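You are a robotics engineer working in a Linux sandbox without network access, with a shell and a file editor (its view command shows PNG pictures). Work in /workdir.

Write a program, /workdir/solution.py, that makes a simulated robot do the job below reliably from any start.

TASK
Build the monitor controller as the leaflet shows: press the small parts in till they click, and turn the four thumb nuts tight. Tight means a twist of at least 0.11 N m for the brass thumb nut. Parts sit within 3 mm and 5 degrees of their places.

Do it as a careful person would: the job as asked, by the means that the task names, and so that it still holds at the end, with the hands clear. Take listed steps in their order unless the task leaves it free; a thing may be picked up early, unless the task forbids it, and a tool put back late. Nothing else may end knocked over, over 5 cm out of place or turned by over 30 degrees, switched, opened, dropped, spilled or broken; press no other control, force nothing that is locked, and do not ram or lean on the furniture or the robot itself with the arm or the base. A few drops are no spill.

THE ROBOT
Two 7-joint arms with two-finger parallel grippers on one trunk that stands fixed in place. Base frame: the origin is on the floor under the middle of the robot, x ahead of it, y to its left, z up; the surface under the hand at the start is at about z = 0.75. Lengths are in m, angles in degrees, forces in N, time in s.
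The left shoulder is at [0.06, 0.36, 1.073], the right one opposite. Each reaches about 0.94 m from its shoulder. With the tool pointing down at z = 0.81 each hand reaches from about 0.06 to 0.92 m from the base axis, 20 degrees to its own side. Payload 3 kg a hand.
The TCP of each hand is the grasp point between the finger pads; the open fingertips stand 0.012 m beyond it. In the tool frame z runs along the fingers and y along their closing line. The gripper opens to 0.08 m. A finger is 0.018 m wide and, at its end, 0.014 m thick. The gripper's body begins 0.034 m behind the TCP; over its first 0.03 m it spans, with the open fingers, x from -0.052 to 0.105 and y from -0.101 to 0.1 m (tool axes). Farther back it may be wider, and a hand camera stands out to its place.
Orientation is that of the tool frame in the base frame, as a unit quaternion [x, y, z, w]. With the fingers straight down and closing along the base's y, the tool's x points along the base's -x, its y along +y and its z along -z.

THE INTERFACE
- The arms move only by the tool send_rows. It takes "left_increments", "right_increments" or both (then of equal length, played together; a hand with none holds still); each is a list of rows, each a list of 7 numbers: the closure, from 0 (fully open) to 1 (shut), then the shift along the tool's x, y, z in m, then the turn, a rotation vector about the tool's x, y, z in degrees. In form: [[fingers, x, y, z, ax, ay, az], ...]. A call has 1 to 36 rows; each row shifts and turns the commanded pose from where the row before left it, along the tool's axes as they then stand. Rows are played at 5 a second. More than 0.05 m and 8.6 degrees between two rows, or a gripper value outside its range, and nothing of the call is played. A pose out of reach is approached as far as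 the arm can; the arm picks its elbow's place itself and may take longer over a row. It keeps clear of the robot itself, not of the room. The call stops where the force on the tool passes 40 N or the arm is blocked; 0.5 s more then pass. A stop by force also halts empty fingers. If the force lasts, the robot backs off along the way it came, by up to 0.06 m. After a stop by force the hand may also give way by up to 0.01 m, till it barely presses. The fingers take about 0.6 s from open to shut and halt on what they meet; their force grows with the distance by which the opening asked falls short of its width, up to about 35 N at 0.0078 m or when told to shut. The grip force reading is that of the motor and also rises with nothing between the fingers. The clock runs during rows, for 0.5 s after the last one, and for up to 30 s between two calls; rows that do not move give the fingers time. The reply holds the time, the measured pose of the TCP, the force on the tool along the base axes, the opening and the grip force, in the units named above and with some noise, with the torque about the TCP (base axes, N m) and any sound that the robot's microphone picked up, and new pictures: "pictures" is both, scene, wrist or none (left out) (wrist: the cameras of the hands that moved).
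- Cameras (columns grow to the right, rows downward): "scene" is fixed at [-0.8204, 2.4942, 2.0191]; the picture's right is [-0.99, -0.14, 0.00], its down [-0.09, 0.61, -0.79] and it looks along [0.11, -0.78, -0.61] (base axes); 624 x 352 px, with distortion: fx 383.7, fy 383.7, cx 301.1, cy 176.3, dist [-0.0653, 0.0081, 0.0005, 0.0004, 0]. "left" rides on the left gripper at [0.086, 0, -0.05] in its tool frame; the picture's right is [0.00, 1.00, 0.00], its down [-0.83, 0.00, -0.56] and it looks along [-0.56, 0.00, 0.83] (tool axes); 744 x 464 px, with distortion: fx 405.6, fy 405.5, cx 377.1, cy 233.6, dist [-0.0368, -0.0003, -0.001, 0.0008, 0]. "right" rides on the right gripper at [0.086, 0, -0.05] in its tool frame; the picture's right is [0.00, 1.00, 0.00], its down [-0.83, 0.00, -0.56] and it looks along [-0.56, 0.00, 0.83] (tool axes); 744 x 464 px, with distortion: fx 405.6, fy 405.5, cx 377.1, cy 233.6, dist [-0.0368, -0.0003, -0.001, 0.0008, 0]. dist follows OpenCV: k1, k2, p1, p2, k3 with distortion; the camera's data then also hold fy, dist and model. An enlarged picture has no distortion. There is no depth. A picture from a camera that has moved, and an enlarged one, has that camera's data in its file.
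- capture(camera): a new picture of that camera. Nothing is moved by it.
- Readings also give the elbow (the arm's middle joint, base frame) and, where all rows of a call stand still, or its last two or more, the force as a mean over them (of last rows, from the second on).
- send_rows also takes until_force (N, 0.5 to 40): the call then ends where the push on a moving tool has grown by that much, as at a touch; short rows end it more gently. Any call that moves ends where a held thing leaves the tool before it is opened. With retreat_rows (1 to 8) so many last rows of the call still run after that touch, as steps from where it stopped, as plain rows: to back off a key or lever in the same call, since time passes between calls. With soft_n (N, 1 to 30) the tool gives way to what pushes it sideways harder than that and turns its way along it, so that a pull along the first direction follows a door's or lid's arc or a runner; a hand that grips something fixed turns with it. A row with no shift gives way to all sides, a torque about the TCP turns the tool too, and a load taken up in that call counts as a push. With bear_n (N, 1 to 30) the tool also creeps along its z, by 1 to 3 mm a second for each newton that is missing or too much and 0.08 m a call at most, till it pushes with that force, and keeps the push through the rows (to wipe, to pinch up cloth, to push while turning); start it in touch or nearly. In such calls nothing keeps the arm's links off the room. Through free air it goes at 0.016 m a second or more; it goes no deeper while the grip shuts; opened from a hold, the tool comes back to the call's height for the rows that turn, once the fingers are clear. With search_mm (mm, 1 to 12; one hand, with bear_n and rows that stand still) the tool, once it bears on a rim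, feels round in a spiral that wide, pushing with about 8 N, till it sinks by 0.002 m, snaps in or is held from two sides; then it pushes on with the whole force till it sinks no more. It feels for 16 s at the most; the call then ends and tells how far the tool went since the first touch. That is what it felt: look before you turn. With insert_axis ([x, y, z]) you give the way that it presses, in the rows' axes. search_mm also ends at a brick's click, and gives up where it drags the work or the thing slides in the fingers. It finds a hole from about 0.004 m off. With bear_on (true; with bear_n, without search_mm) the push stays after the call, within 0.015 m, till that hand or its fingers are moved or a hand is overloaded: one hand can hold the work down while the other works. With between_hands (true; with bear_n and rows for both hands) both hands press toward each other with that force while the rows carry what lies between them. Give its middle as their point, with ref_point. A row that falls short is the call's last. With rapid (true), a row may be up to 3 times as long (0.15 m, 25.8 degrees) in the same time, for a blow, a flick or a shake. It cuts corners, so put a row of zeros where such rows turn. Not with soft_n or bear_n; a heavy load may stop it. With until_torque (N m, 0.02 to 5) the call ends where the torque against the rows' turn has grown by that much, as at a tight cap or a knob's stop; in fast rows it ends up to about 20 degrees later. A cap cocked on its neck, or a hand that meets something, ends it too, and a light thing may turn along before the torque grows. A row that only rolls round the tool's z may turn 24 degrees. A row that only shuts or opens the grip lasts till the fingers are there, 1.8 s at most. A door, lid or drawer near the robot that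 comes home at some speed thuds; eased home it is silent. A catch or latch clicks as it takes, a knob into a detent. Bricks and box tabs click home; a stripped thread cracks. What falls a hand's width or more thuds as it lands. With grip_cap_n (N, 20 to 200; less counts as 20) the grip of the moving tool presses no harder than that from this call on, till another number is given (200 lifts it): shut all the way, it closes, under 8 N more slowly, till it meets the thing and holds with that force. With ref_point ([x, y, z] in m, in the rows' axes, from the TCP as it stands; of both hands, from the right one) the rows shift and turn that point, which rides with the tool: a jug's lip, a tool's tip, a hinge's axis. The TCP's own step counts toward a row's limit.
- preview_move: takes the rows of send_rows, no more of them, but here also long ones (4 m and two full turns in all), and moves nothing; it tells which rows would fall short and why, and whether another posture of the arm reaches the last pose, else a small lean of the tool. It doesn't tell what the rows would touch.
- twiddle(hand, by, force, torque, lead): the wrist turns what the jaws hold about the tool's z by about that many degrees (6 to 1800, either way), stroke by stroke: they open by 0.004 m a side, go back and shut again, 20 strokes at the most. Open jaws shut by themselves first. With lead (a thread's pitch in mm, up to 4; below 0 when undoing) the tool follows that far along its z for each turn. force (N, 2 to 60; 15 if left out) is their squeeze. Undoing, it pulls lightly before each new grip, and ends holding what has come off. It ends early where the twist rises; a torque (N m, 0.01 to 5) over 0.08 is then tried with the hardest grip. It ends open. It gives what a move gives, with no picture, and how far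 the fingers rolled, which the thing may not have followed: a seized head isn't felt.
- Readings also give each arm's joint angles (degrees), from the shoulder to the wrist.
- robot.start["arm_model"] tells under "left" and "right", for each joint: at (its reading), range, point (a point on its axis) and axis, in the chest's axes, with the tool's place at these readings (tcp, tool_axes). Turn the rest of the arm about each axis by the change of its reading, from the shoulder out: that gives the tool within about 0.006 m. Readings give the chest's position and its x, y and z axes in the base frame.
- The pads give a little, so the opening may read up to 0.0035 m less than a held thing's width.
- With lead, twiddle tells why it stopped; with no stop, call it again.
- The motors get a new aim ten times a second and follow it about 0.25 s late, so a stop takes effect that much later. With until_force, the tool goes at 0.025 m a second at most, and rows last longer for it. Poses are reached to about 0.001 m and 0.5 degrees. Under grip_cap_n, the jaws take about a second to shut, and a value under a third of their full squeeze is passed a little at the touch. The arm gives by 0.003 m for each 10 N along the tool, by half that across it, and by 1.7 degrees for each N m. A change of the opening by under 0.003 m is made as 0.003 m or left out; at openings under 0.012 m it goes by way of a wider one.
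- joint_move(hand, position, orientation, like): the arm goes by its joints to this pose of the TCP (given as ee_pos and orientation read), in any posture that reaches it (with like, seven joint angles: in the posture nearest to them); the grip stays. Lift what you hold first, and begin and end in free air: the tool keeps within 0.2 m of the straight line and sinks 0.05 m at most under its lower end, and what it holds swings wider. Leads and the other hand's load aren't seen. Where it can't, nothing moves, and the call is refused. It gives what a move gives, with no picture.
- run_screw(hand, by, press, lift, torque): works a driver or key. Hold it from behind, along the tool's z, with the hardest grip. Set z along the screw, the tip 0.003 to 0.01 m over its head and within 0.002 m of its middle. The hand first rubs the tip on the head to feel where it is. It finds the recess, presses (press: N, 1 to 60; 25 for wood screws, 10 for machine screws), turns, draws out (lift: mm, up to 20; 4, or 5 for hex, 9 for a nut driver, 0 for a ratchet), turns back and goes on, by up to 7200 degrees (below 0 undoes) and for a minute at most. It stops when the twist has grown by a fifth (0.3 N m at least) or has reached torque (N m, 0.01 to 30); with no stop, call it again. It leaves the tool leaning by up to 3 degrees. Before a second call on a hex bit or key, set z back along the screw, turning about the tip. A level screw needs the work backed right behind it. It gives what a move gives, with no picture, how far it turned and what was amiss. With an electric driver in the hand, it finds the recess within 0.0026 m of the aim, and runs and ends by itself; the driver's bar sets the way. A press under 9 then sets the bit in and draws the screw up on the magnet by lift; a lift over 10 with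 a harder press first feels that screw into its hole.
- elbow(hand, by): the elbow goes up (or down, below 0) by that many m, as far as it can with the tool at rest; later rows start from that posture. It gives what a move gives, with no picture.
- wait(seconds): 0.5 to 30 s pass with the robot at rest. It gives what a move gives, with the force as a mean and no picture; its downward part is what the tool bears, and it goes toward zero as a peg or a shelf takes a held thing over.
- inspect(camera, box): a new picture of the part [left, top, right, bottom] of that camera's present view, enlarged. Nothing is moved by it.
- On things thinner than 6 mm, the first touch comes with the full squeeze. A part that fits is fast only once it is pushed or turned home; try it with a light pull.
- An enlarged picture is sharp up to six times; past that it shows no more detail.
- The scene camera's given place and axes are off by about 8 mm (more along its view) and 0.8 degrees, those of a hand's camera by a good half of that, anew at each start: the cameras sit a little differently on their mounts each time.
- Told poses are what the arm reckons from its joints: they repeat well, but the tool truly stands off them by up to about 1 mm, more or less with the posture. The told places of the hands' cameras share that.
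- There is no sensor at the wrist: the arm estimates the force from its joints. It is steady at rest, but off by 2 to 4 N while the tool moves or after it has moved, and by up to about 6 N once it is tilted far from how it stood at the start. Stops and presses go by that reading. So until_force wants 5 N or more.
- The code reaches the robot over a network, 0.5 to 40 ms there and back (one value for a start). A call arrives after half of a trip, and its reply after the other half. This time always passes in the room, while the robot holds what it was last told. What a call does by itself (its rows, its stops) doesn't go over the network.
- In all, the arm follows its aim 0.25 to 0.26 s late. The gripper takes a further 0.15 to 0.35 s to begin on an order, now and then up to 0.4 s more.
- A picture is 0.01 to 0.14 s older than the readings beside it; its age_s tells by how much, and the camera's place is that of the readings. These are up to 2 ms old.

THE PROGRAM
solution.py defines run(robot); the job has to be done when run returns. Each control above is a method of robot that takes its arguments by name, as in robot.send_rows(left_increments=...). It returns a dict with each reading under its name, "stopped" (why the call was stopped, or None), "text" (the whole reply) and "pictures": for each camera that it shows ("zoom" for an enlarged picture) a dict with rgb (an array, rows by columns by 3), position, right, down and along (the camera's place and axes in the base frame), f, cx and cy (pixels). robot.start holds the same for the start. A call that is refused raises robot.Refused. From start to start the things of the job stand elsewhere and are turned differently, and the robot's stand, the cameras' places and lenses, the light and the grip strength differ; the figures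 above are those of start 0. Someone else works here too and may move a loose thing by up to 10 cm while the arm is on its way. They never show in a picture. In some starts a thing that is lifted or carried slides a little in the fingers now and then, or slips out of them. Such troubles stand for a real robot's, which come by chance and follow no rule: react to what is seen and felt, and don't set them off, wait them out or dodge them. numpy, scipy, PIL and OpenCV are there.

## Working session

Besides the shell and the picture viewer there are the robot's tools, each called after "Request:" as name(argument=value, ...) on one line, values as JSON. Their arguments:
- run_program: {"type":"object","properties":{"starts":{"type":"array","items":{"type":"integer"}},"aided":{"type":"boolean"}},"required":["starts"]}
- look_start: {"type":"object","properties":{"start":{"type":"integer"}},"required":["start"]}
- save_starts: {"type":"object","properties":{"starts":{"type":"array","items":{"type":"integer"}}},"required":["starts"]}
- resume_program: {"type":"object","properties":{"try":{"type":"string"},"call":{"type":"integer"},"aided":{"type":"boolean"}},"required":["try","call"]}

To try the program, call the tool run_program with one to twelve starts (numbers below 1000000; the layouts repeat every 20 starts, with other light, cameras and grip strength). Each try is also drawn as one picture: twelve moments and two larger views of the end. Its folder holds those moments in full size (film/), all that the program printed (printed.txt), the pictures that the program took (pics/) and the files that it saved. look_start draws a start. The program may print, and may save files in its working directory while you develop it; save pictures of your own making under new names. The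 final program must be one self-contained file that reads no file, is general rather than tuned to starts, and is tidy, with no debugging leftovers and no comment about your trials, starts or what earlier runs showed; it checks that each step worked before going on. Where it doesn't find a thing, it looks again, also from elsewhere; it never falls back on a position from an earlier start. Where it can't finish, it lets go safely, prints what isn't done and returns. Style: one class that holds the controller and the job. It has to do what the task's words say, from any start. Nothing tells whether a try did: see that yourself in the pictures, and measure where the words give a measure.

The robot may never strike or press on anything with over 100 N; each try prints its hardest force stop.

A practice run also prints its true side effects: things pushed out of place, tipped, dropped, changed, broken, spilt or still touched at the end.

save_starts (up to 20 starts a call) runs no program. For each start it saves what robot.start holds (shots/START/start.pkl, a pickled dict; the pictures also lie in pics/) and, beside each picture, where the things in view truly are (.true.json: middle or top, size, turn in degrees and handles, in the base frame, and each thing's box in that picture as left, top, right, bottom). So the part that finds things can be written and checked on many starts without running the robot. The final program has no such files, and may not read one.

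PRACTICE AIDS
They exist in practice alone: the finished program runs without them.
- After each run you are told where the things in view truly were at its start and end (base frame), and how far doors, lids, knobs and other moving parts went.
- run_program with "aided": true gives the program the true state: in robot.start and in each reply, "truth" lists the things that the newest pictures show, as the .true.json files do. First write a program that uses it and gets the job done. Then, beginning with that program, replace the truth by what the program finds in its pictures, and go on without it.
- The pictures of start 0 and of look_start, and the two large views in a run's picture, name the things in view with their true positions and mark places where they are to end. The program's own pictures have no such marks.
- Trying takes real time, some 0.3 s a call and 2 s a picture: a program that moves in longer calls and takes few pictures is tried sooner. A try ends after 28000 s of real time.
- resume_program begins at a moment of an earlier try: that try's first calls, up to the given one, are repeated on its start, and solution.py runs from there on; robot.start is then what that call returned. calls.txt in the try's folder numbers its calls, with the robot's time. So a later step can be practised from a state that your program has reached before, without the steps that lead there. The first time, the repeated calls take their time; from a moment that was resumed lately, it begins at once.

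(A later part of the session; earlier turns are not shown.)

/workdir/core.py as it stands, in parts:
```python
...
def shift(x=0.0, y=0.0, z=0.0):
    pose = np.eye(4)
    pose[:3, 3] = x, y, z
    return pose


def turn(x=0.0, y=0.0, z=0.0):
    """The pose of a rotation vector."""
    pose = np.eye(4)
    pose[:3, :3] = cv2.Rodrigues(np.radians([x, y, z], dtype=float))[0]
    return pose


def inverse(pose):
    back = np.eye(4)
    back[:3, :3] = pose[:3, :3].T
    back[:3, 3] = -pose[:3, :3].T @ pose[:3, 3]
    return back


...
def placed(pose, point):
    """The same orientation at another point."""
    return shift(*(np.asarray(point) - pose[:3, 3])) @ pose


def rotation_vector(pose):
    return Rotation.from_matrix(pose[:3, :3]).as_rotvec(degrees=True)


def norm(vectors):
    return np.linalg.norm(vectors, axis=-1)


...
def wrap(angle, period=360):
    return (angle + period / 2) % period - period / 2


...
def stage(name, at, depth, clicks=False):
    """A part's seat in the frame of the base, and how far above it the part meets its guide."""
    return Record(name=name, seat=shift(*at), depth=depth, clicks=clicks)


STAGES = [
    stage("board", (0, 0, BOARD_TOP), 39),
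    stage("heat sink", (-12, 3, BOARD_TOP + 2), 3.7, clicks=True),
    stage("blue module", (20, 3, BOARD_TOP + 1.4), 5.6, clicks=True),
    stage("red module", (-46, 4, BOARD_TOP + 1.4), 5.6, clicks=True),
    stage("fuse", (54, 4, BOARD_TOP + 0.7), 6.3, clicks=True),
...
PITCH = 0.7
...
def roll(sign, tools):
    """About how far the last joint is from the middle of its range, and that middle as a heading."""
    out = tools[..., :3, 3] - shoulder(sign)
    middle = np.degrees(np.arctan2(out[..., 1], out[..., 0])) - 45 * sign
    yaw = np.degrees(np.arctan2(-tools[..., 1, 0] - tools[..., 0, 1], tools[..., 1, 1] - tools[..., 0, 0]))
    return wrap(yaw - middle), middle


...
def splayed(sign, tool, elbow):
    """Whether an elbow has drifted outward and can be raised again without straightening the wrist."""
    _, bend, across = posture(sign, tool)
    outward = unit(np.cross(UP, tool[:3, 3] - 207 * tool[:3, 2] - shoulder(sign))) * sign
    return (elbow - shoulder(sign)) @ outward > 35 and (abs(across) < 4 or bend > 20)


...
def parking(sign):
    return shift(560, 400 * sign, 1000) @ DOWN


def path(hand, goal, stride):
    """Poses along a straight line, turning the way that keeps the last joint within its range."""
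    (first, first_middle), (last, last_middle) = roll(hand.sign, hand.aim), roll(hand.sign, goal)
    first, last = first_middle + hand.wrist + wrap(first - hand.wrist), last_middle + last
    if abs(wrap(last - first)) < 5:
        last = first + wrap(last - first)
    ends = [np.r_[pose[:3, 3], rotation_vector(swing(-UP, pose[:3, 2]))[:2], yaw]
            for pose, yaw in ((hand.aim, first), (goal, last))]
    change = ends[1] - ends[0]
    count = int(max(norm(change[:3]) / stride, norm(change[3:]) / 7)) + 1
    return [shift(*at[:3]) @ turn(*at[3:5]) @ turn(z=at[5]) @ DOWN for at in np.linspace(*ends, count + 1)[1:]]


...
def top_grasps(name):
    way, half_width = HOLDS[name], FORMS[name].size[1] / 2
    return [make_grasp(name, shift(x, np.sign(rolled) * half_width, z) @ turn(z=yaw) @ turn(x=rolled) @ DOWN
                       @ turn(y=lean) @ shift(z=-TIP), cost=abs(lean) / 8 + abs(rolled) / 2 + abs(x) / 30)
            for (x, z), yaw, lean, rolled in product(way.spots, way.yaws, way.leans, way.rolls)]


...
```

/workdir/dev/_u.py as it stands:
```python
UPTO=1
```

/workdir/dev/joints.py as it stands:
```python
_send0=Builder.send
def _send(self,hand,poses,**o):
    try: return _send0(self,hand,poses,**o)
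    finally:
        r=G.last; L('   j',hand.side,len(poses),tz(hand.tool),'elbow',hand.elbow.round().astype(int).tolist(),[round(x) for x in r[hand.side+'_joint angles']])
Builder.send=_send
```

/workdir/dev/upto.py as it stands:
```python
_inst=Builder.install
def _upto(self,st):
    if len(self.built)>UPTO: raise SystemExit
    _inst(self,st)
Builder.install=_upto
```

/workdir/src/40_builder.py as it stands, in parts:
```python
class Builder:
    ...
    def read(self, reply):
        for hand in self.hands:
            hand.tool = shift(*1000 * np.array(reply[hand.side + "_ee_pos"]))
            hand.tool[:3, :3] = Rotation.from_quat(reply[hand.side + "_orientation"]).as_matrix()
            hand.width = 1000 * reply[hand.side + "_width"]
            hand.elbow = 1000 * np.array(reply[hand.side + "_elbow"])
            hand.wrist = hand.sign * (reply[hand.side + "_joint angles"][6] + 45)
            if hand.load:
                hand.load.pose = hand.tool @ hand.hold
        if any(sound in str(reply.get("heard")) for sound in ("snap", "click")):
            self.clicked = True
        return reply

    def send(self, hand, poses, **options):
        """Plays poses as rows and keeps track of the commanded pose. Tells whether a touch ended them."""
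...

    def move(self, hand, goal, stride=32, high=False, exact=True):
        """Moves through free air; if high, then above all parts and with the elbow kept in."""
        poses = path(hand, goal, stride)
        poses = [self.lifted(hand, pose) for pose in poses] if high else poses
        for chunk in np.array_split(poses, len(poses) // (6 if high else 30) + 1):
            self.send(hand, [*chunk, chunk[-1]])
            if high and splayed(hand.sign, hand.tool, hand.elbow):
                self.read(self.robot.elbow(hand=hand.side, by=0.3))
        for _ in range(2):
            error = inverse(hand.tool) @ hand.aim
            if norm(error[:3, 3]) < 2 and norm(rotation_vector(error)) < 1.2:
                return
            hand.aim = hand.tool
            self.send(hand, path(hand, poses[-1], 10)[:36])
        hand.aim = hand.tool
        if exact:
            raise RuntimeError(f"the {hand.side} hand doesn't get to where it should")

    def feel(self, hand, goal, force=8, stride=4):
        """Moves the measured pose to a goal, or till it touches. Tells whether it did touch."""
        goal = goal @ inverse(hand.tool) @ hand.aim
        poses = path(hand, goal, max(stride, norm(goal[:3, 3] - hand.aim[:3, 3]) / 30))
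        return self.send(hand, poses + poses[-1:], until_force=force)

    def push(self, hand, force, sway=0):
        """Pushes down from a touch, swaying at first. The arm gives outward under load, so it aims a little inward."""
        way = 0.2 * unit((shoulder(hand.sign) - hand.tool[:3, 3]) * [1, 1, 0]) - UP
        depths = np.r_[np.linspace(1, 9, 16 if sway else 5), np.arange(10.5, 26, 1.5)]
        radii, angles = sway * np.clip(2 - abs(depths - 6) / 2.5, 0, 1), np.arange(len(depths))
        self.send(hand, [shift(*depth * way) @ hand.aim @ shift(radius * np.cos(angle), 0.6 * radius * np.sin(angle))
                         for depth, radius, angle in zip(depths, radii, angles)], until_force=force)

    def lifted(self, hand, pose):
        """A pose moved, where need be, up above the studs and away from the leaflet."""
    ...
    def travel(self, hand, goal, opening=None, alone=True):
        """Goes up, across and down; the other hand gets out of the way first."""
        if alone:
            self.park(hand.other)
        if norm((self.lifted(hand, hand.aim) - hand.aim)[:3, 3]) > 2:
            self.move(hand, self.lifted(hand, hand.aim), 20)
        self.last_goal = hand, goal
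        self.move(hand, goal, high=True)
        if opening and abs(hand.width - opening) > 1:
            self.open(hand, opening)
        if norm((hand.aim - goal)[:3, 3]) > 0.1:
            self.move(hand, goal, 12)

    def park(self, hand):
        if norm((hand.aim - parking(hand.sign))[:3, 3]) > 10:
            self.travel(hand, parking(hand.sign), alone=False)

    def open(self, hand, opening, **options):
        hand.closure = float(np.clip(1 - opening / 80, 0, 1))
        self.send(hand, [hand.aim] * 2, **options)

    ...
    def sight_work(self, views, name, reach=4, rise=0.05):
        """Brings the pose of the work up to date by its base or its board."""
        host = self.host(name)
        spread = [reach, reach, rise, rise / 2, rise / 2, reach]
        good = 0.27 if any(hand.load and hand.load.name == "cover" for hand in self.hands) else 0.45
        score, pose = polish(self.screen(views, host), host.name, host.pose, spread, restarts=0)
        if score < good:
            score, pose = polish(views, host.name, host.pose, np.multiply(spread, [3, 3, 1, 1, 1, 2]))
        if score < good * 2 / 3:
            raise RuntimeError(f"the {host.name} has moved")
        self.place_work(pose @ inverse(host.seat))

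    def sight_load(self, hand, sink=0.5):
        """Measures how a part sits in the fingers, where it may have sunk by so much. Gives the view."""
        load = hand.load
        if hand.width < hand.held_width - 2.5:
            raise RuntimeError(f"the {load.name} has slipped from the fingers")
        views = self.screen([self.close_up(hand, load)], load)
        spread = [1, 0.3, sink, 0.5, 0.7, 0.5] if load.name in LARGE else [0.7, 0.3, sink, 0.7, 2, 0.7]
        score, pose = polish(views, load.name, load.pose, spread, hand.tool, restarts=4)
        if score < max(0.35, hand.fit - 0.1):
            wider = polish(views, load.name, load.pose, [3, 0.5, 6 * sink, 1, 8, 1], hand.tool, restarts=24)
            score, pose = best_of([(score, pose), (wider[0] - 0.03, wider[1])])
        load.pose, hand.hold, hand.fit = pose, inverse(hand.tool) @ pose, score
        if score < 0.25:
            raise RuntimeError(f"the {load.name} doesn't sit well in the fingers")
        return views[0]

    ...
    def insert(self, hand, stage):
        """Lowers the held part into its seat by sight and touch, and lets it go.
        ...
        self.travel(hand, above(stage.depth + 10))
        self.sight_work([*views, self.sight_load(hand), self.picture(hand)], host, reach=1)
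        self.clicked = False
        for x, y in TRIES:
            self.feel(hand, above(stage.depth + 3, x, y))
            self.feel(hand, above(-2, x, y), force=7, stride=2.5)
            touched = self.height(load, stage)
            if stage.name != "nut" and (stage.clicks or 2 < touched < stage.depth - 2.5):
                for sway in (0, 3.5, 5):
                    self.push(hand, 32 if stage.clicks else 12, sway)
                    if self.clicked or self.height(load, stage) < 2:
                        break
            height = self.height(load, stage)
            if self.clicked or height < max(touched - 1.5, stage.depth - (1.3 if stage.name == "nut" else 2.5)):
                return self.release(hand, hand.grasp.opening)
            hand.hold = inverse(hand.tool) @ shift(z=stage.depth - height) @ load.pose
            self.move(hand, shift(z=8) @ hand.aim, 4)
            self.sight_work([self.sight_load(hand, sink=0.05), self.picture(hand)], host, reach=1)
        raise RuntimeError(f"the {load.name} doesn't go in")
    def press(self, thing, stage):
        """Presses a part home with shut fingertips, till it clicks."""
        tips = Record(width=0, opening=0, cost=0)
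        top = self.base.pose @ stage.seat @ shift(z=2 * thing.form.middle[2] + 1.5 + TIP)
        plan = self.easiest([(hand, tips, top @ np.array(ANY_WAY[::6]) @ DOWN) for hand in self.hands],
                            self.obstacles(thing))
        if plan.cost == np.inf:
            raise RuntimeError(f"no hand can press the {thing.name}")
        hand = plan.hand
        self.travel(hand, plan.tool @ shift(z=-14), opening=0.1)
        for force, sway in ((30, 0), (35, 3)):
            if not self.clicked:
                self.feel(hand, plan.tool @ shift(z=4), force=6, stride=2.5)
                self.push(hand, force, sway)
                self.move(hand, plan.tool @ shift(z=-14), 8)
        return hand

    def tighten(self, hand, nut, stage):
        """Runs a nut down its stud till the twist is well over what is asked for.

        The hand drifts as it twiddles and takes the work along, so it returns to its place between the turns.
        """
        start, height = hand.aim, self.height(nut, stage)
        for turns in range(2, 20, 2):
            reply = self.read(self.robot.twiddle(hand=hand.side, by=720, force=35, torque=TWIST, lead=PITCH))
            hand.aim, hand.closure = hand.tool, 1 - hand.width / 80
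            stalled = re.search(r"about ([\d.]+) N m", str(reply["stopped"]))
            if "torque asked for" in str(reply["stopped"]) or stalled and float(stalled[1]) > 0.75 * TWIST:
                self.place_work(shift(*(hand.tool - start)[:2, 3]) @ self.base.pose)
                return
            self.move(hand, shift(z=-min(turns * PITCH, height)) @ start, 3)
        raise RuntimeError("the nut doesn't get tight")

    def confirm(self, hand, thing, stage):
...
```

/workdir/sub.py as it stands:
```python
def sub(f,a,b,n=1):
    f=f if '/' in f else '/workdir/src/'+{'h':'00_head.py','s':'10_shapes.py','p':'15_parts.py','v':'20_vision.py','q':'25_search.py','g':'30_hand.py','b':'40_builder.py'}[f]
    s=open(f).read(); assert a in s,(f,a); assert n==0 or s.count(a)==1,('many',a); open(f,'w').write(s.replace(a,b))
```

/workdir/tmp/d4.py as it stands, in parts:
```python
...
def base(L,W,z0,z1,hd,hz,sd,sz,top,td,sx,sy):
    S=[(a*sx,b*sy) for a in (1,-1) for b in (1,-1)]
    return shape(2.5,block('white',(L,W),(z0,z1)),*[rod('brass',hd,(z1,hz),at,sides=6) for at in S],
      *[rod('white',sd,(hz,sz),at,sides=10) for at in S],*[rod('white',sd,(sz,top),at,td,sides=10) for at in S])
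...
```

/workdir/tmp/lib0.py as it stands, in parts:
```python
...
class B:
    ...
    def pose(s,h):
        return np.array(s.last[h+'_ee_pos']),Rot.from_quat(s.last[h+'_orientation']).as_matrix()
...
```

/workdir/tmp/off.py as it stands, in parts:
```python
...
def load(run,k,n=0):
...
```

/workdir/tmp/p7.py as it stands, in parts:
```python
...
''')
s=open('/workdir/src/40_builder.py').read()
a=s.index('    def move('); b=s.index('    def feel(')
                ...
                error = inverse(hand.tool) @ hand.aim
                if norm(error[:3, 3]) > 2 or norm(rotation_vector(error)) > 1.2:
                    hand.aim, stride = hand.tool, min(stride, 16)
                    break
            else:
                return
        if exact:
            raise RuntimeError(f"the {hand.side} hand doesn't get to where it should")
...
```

Request:
run_program(starts=[18], aided=true)

```text
start 18: the program ran to its end; ended at 413 s after 245 calls; force stops 0; side effects: none; picture: runs/051_start18/film.png
truly, at the start (base frame, m): steel controller base middle [0.57, 0.087, 0.784], turned 87.0 degrees; green controller board middle [0.495, 0.299, 0.772], turned -150.0 degrees; white spacer middle [0.728, 0.389, 0.771], turned -74.0 degrees; white spacer middle [0.643, 0.447, 0.764], turned -38.0 degrees; white spacer middle [0.698, 0.005, 0.771], turned -8.0 degrees; white spacer middle [0.683, 0.12, 0.771], turned 87.0 degrees; clear cover middle [0.621, 0.303, 0.767], turned -91.0 degrees; black heat sink middle [0.728, 0.166, 0.766], turned 92.0 degrees; red firmware module middle [0.698, -0.196, 0.76], turned 158.0 degrees; blue audio module middle [0.606, -0.161, 0.76], turned 162.0 degrees; orange fuse middle [0.741, 0.122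, 0.76], turned -103.0 degrees; brass thumb nut middle [0.628, -0.098, 0.763], turned 139.0 degrees; brass thumb nut middle [0.711, -0.117, 0.763], turned 150.0 degrees; blue kit board middle [0.599, 0.088, 0.758], turned -91.0 degrees; leaflet middle [0.888, 0.095, 0.883], turned -90.0 degrees
truly, at the end (base frame, m): steel controller base middle [0.57, 0.087, 0.784], turned 87.0 degrees; green controller board middle [0.495, 0.299, 0.772], turned -150.0 degrees; white spacer middle [0.728, 0.389, 0.771], turned -74.0 degrees; white spacer middle [0.643, 0.447, 0.764], turned -38.0 degrees; white spacer middle [0.698, 0.005, 0.771], turned -8.0 degrees; white spacer middle [0.683, 0.12, 0.771], turned 87.0 degrees; clear cover middle [0.621, 0.303, 0.767], turned -91.0 degrees; black heat sink middle [0.728, 0.166, 0.766], turned 92.0 degrees; orange fuse middle [0.741, 0.122, 0.76], turned -103.0 degrees; brass thumb nut middle [0.628, -0.098, 0.763], turned 139.0 degrees; blue kit board middle [0.599, 0.088, 0.758], turned -91.0 degrees; leaflet middle [0.888, 0.095, 0.883], turned -90.0 degrees; yellow cloth middle [0.854, 0.522, 0.772], its own corners [[0.744, 0.491, 0.751], [0.867, 0.486, 0.751], [0.898, 0.603, 0.751], [0.825, 0.468, 0.772]], 18% lying open
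```

```bash
cd /workdir && grep -c FLIP runs/051_start18/log.txt; awk '/^left/{gsub(/[][,]/,"");printf "(%s %s %s|%s %s %s) ",$2,$3,$4,$5,$6,$7} /^survey/{printf "\nS "} /^work/{printf "w "}' runs/051_start18/log.txt; echo; awk '/^right/{gsub(/[][,]/,"");printf "(%s %s %s|%s %s %s) ",$2,$3,$4,$5,$6,$7} /^survey/{printf "\nS "} /^work/{printf "w "}' runs/051_start18/log.txt | head -3
```

```text
0

S (557 378 1090|-2 -9 0) (464 418 1020|-5 -14 -2) (613 418 989|-4 13 -2) (613 292 990|3 13 4) (614 198 990|9 16 7) (463 198 1020|11 -10 9) (511 300 1010|4 -8 3) (559 400 1000|-1 -3 -4) w (577 325 960|4 3 1) (591 262 927|6 9 5) (605 200 894|8 17 9) (619 138 860|10 26 12) w (602 213 900|7 15 9) (588 275 934|5 8 5) (574 338 967|2 2 1) (560 400 1000|-2 -3 -3) w (648 376 920|0 21 -2) (713 358 860|1 39 -1) w (625 383 940|-1 15 -2) (559 400 1000|-2 -3 -2) w (578 352 965|1 3 0) (596 304 930|2 10 4) (613 256 895|1 17 9) (631 208 860|0 26 15) w (613 256 895|1 17 10) (595 304 930|1 10 5) (578 352 966|0 3 1) (560 400 1000|-3 -3 -2) 
S (464 463 1006|-7 -11 -6) (615 463 976|-6 15 -5) (614 338 976|2 14 0) (615 244 976|7 16 4) (464 244 1005|9 -11 6) (512 323 1003|4 -8 1) (560 401 1000|0 -3 -4) w (570 228 924|9 11 5) (579 86 860|18 28 9) w (568 258 936|7 8 4) (559 401 1000|-1 -3 -4) w (630 315 930|4 16 2) (700 230 860|8 37 6) w (630 316 930|4 16 2) (559 400 1000|-1 -3 -4) w (632 241 947|8 13 4) (693 108 904|18 30 5) (753 -24 859|28 52 3) w (680 136 913|16 26 5) (620 268 956|6 10 3) (559 400 1000|-1 -3 -3) 
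S (444 399 1032|-2 -19 -3) (595 399 1002|-1 9 -3) (594 273 1002|6 10 3) (594 178 1003|11 13 7) (444 180 1032|14 -12 10) (502 290 1016|7 -10 2) (559 401 1000|0 -3 -5) w (607 294 953|6 11 0) (655 186 906|12 27 3) (703 80 859|20 47 3) w (655 187 906|14 27 1) (607 294 953|8 11 -2) (559 401 1000|2 -3 -7) w (602 358 968|4 6 -4) (637 324 941|3 13 1) (672 288 913|1 20 6) (707 253 886|-2 29 12) (742 218 860|-2 38 15) w (700 260 892|-1 27 10) (665 295 920|1 19 5) (629 330 946|2 11 0) (595 366 973|3 4 -3) (559 401 1000|1 -3 -6) w (589 319 962|4 6 -1) (618 239 926|5 16 6) (647 158 889|6 28 11) (670 94 859|6 39 17) w (641 174 897|6 25 10) (612 255 934|6 14 3) (583 336 970|5 4 -3) (559 401 1000|2 -3 -7) 
S (430 392 1032|1 -21 -6) (580 392 1001|2 6 -6) (580 266 1002|9 7 1) (580 173 1001|14 11 5) (430 173 1032|17 -14 8) (502 300 1014|9 -10 -1) (560 401 1000|3 -3 -8) w (620 246 924|12 15 0) (670 116 860|22 34 -1) w (610 271 936|12 12 -3) (560 401 1000|4 -3 -9) w (554 261 963|12 1 -1) (549 121 926|19 11 7) (543 -19 888|24 26 14) (538 -130 859|31 40 17) w (544 10 896|24 22 12) (550 149 933|18 9 6) (555 289 970|10 0 -2) (559 400 1000|4 -3 -8) w (530 376 971|6 -6 -8) (500 351 940|10 -8 -9) (470 325 910|16 -8 -12) (445 304 885|21 -7 -14) (421 284 860|23 -4 -15) w (450 309 890|20 -8 -14) (480 334 920|14 -8 -11) (510 358 950|9 -7 -9) (535 380 974|5 -5 -8) (560 400 1000|3 -3 -8) 

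S (610 -299 1033|6 3 1) (560 -400 1000|0 -3 -5) (506 -257 1011|8 -8 4) (462 -142 1020|14 -6 12) (613 -143 989|12 19 9) (612 -22 990|20 28 12) (612 68 990|27 39 13) (463 68 1020|28 15 17) w (495 -89 1013|19 2 11) (528 -245 1007|11 -5 3) (560 -401 1000|2 -3 -7) w (539 -300 975|9 -3 -2) (519 -198 949|15 0 4) (498 -97 924|20 7 11) (481 -13 903|23 14 17) (464 72 882|27 24 21) (447 156 862|29 35 26) (447 156 862|38 33 17) w (468 55 886|35 21 10) (488 -47 912|32 11 4) (509 -148 937|28 3 -3) (526 -232 958|23 -2 -7) (543 -316 979|17 -4 -11) (560 -401 1000|10 -3 -15) w (535 -351 964|14 -5 -13) (510 -302 928|18 -4 -10) (485 -253 890|21 -1 -8) (464 -212 860|23 4 -5) w (489 -262 897|20 -2 -7) (515 -311 933|16 -4 -9) (539 -360 970|11 -4 -11) (560 -400 1000|8 -3 -12) w (550 -313 971|13 -2 -7) (540 -226 941|18 1 -2) (531 -138 913|22 8 4) (521 -51 883|26 16 8) (513 19 859|29 24 12) 
S (524 -69 889|24 14 9) (534 -156 919|20 6 4) (543 -244 948|15 0 -1) (552 -331 977|9 -3 -6) (560 -401 1000|4 -3 -9) (512 -249 1003|12 -6 1) (464 -98 1006|21 -1 10) (614 -98 975|21 23 3) (610 18 975|28 32 6) (606 106 975|34 43 7) (464 112 1005|38 21 11) w (498 -68 1004|28 4 5) (532 -251 1003|17 -4 -4) (559 -401 1000|8 -3 -13) w (592 -259 950|16 8 -5) (624 -116 900|28 24 -4) (651 -4 860|34 39 -4) w (618 -146 910|25 20 -4) (585 -287 960|16 5 -8) (559 -401 1000|9 -3 -14) w (595 -285 946|14 8 -6) (623 -192 903|16 20 0) (651 -100 860|19 32 5) w (615 -215 914|17 16 -2) (588 -308 958|14 6 -8) (559 -401 1000|9 -3 -13) w (546 -314 973|14 -2 -9) (532 -227 944|19 1 -3) (519 -140 916|23 7 3) (505 -53 888|28 15 6) (492 35 860|29 25 13) 
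```

```bash
cd /workdir && cat > tmp/p8.py <<'EOF'
import sys; sys.path.insert(0,'/workdir')
from sub import sub
sub('b','''            hand.wrist = hand.sign * (reply[hand.side + "_joint angles"][6] + 45)
''','''            hand.joints = reply[hand.side + "_joint angles"]
''')
sub('g','''    first, last = first_middle + hand.wrist + wrap(first - hand.wrist), last_middle + last
''','''    wrist = hand.sign * (hand.joints[6] + 45)
    first, last = first_middle + wrist + wrap(first - wrist), last_middle + last
''')
s=open('/workdir/src/40_builder.py').read()
a=s.index('    def move('); b=s.index('    def feel(')
s=s[:a]+'''    def move(self, hand, goal, stride=32, high=False, exact=True):
        """Moves through free air; if high, then above all parts and with the elbow kept in."""
        for _ in range(3):
            poses = [self.lifted(hand, pose) if high else pose for pose in path(hand, goal, stride)]
            for chunk in np.array_split(poses, len(poses) // (6 if high else 30) + 1):
                self.send(hand, [*chunk, chunk[-1]])
                error = inverse(hand.tool) @ hand.aim
                if high and splayed(hand.sign, hand.tool, hand.elbow):
                    self.read(self.robot.elbow(hand=hand.side, by=0.3))
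                if norm(error[:3, 3]) > 2 or norm(rotation_vector(error)) > 1.2:
                    hand.aim = hand.tool
            if hand.aim is not hand.tool:
                return
            stride = min(stride, 12)
        if exact:
            raise RuntimeError(f"the {hand.side} hand doesn't get to where it should")

'''+s[b:]
s=s.replace('''                if norm(error[:3, 3]) > 2 or norm(rotation_vector(error)) > 1.2:
                    hand.aim = hand.tool
            if hand.aim is not hand.tool:
                return
            stride = min(stride, 12)
''','''                if norm(error[:3, 3]) > 2 or norm(rotation_vector(error)) > 1.2:
                    hand.aim, stride = hand.tool, min(stride, 16)
                    break
            else:
                return
''')
open('/workdir/src/40_builder.py','w').write(s)
sub('b','''        self.move(hand, goal, high=True)
        if opening''','''        self.move(hand, goal, high=True, exact=False)
        if abs(hand.joints[0]) > 90:
            self.unwind(hand)
        if abs(hand.aim - self.lifted(hand, goal)).max() > 0.01:
            self.move(hand, goal, high=True)
        if opening''')
sub('b','''    def park(self, hand):
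''','''    def unwind(self, hand):
        """Undoes a half turn of the shoulder, at the one place where the hand hardly moves for it."""
        home = parking(hand.sign)
        self.move(hand, home, high=True, exact=False)
        self.read(self.robot.joint_move(
            hand=hand.side, position=(home[:3, 3] / 1000).tolist(),
            orientation=Rotation.from_matrix(home[:3, :3]).as_quat().tolist(), like=[0, 0, 0, 125, 0, 55, 0]))
        hand.aim = hand.tool

    def park(self, hand):
''')
# cover stage veil
sub('b','''        good = 0.27 if any(hand.load and hand.load.name == "cover" for hand in self.hands) else 0.45
''','''        good = 0.27 if STAGES[len(self.built) - 1].name == "cover" else 0.45
''')
# glare
sub('b','''        if score < 0.25:
            raise RuntimeError(f"the {load.name} doesn't sit''','''        if score < 0.18:
            raise RuntimeError(f"the {load.name} doesn't sit''')
sub('b','''        if score < 0.25:
            raise RuntimeError(f"the {load.name} isn't seen in''','''        if score < 0.2:
            raise RuntimeError(f"the {load.name} isn't seen in''')
sub('b','''        if score < 0.25:
            raise RuntimeError(f"the {thing.name} has moved''','''        if score < 0.22:
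            raise RuntimeError(f"the {thing.name} has moved''')
# pushes
sub('b','''                for sway in (0, 3.5, 5):
                    self.push(hand, 32 if stage.clicks else 12, sway)
''','''                for force, sway in ((32, 0), (35, 3.5), (38, 5)):
                    self.push(hand, force if stage.clicks else 12, sway)
''')
sub('b','((30, 0), (35, 3))','((33, 0), (38, 3))')
# nut
sub('b','''        The hand drifts as it twiddles and takes the work along, so it returns to its place between the turns.
        """
        start, height = hand.aim, self.height(nut, stage)
        for turns in range(2, 20, 2):
''','''        The hand starts square to the work, with room for half a turn of the wrist. It drifts as it
        twiddles and takes the work along, so it returns to its place between the turns.
        """
        height, grasp = self.height(nut, stage), top_grasps("nut")[0]
        start = placed(self.base.pose, nut.pose[:3, 3]) @ grasp.pose
        start = start @ turn(z=roll(hand.sign, start)[0] - 80)
        self.open(hand, grasp.opening + 2)
        for turns in range(0, 18, 2):
            self.move(hand, shift(z=-min(turns * PITCH, height)) @ start, 3)
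''')
sub('b','''                return
            self.move(hand, shift(z=-min(turns * PITCH, height)) @ start, 3)
        raise''','''                return
        raise''')
EOF
python3 tmp/p8.py && sed -n '/def tighten/,/get tight/p;/def travel/,/def unwind/p' src/40_builder.py && echo 'UPTO=7' > dev/_u.py && python3 res.py runs/047_start18 7 dev/stop.py dev/joints.py dev/upto.py dev/_u.py
```

```text
    def travel(self, hand, goal, opening=None, alone=True):
        """Goes up, across and down; the other hand gets out of the way first."""
        if alone:
            self.park(hand.other)
        if norm((self.lifted(hand, hand.aim) - hand.aim)[:3, 3]) > 2:
            self.move(hand, self.lifted(hand, hand.aim), 20)
        self.last_goal = hand, goal
        self.move(hand, goal, high=True, exact=False)
        if abs(hand.joints[0]) > 90:
            self.unwind(hand)
        if abs(hand.aim - self.lifted(hand, goal)).max() > 0.01:
            self.move(hand, goal, high=True)
        if opening and abs(hand.width - opening) > 1:
            self.open(hand, opening)
        if norm((hand.aim - goal)[:3, 3]) > 0.1:
            self.move(hand, goal, 12)

    def unwind(self, hand):
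    def tighten(self, hand, nut, stage):
        """Runs a nut down its stud till the twist is well over what is asked for.

        The hand starts square to the work, with room for half a turn of the wrist. It drifts as it
        twiddles and takes the work along, so it returns to its place between the turns.
        """
        height, grasp = self.height(nut, stage), top_grasps("nut")[0]
        start = placed(self.base.pose, nut.pose[:3, 3]) @ grasp.pose
        start = start @ turn(z=roll(hand.sign, start)[0] - 80)
        self.open(hand, grasp.opening + 2)
        for turns in range(0, 18, 2):
            self.move(hand, shift(z=-min(turns * PITCH, height)) @ start, 3)
            reply = self.read(self.robot.twiddle(hand=hand.side, by=720, force=35, torque=TWIST, lead=PITCH))
            hand.aim, hand.closure = hand.tool, 1 - hand.width / 80
            stalled = re.search(r"about ([\d.]+) N m", str(reply["stopped"]))
            if "torque asked for" in str(reply["stopped"]) or stalled and float(stalled[1]) > 0.75 * TWIST:
                self.place_work(shift(*(hand.tool - start)[:2, 3]) @ self.base.pose)
                return
        raise RuntimeError("the nut doesn't get tight")
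call 435
```

Request:
resume_program(try="047_start18", call=435, aided=true)

```text
start 18: the program ran to its end; ended at 783 s after 49 calls; force stops 0; side effects: none; picture: runs/052_start18/film.png
truly, at the start (base frame, m): steel controller base middle [0.57, 0.087, 0.784], turned 87.0 degrees; green controller board middle [0.495, 0.299, 0.772], turned -150.0 degrees; white spacer middle [0.728, 0.389, 0.771], turned -74.0 degrees; white spacer middle [0.643, 0.447, 0.764], turned -38.0 degrees; white spacer middle [0.698, 0.005, 0.771], turned -8.0 degrees; white spacer middle [0.683, 0.12, 0.771], turned 87.0 degrees; clear cover middle [0.621, 0.303, 0.767], turned -91.0 degrees; black heat sink middle [0.728, 0.166, 0.766], turned 92.0 degrees; red firmware module middle [0.698, -0.196, 0.76], turned 158.0 degrees; blue audio module middle [0.606, -0.161, 0.76], turned 162.0 degrees; orange fuse middle [0.741, 0.122, 0.76], turned -103.0 degrees; brass thumb nut middle [0.628, -0.098, 0.763], turned 139.0 degrees; brass thumb nut middle [0.711, -0.117, 0.763], turned 150.0 degrees; blue kit board middle [0.599, 0.088, 0.758], turned -91.0 degrees; leaflet middle [0.888, 0.095, 0.883], turned -90.0 degrees
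truly, at the end (base frame, m): steel controller base middle [0.57, 0.087, 0.784], turned 87.0 degrees; green controller board middle [0.569, 0.087, 0.779], turned 87.0 degrees; white spacer middle [0.588, 0.023, 0.788], turned -10.0 degrees; white spacer middle [0.683, 0.12, 0.771], turned 87.0 degrees; black heat sink middle [0.566, 0.075, 0.784], turned 87.0 degrees; red firmware module middle [0.563, 0.041, 0.786], turned -93.0 degrees; blue audio module middle [0.568, 0.107, 0.786], turned -92.0 degrees; orange fuse middle [0.568, 0.141, 0.784], turned 87.0 degrees; yellow voltage jumper middle [0.551, 0.13, 0.786], turned 87.0 degrees; brass thumb nut middle [0.428, 0.093, 0.758], turned 90.0 degrees; brass thumb nut middle [0.546, -0.173, 0.763], turned -174.0 degrees; brass thumb nut middle [0.628, -0.098, 0.763], turned 139.0 degrees; brass thumb nut middle [0.711, -0.117, 0.763], turned 150.0 degrees; blue kit board middle [0.599, 0.088, 0.758], turned -91.0 degrees; leaflet middle [0.888, 0.095, 0.883], turned -90.0 degrees
 484 END built 7 of 15 sim 782.4 real 51
```

```bash
cd /workdir && ls && wc -l src/*.py
```

```text
core.py
dev
mk.py
pics
res.py
runs
shots
solution.py
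src
src_045
start0
sub.py
tmp
   82 src/00_head.py
  113 src/10_shapes.py
   91 src/15_parts.py
  121 src/20_vision.py
  238 src/25_search.py
  172 src/30_hand.py
  735 src/40_builder.py
 1552 total
```

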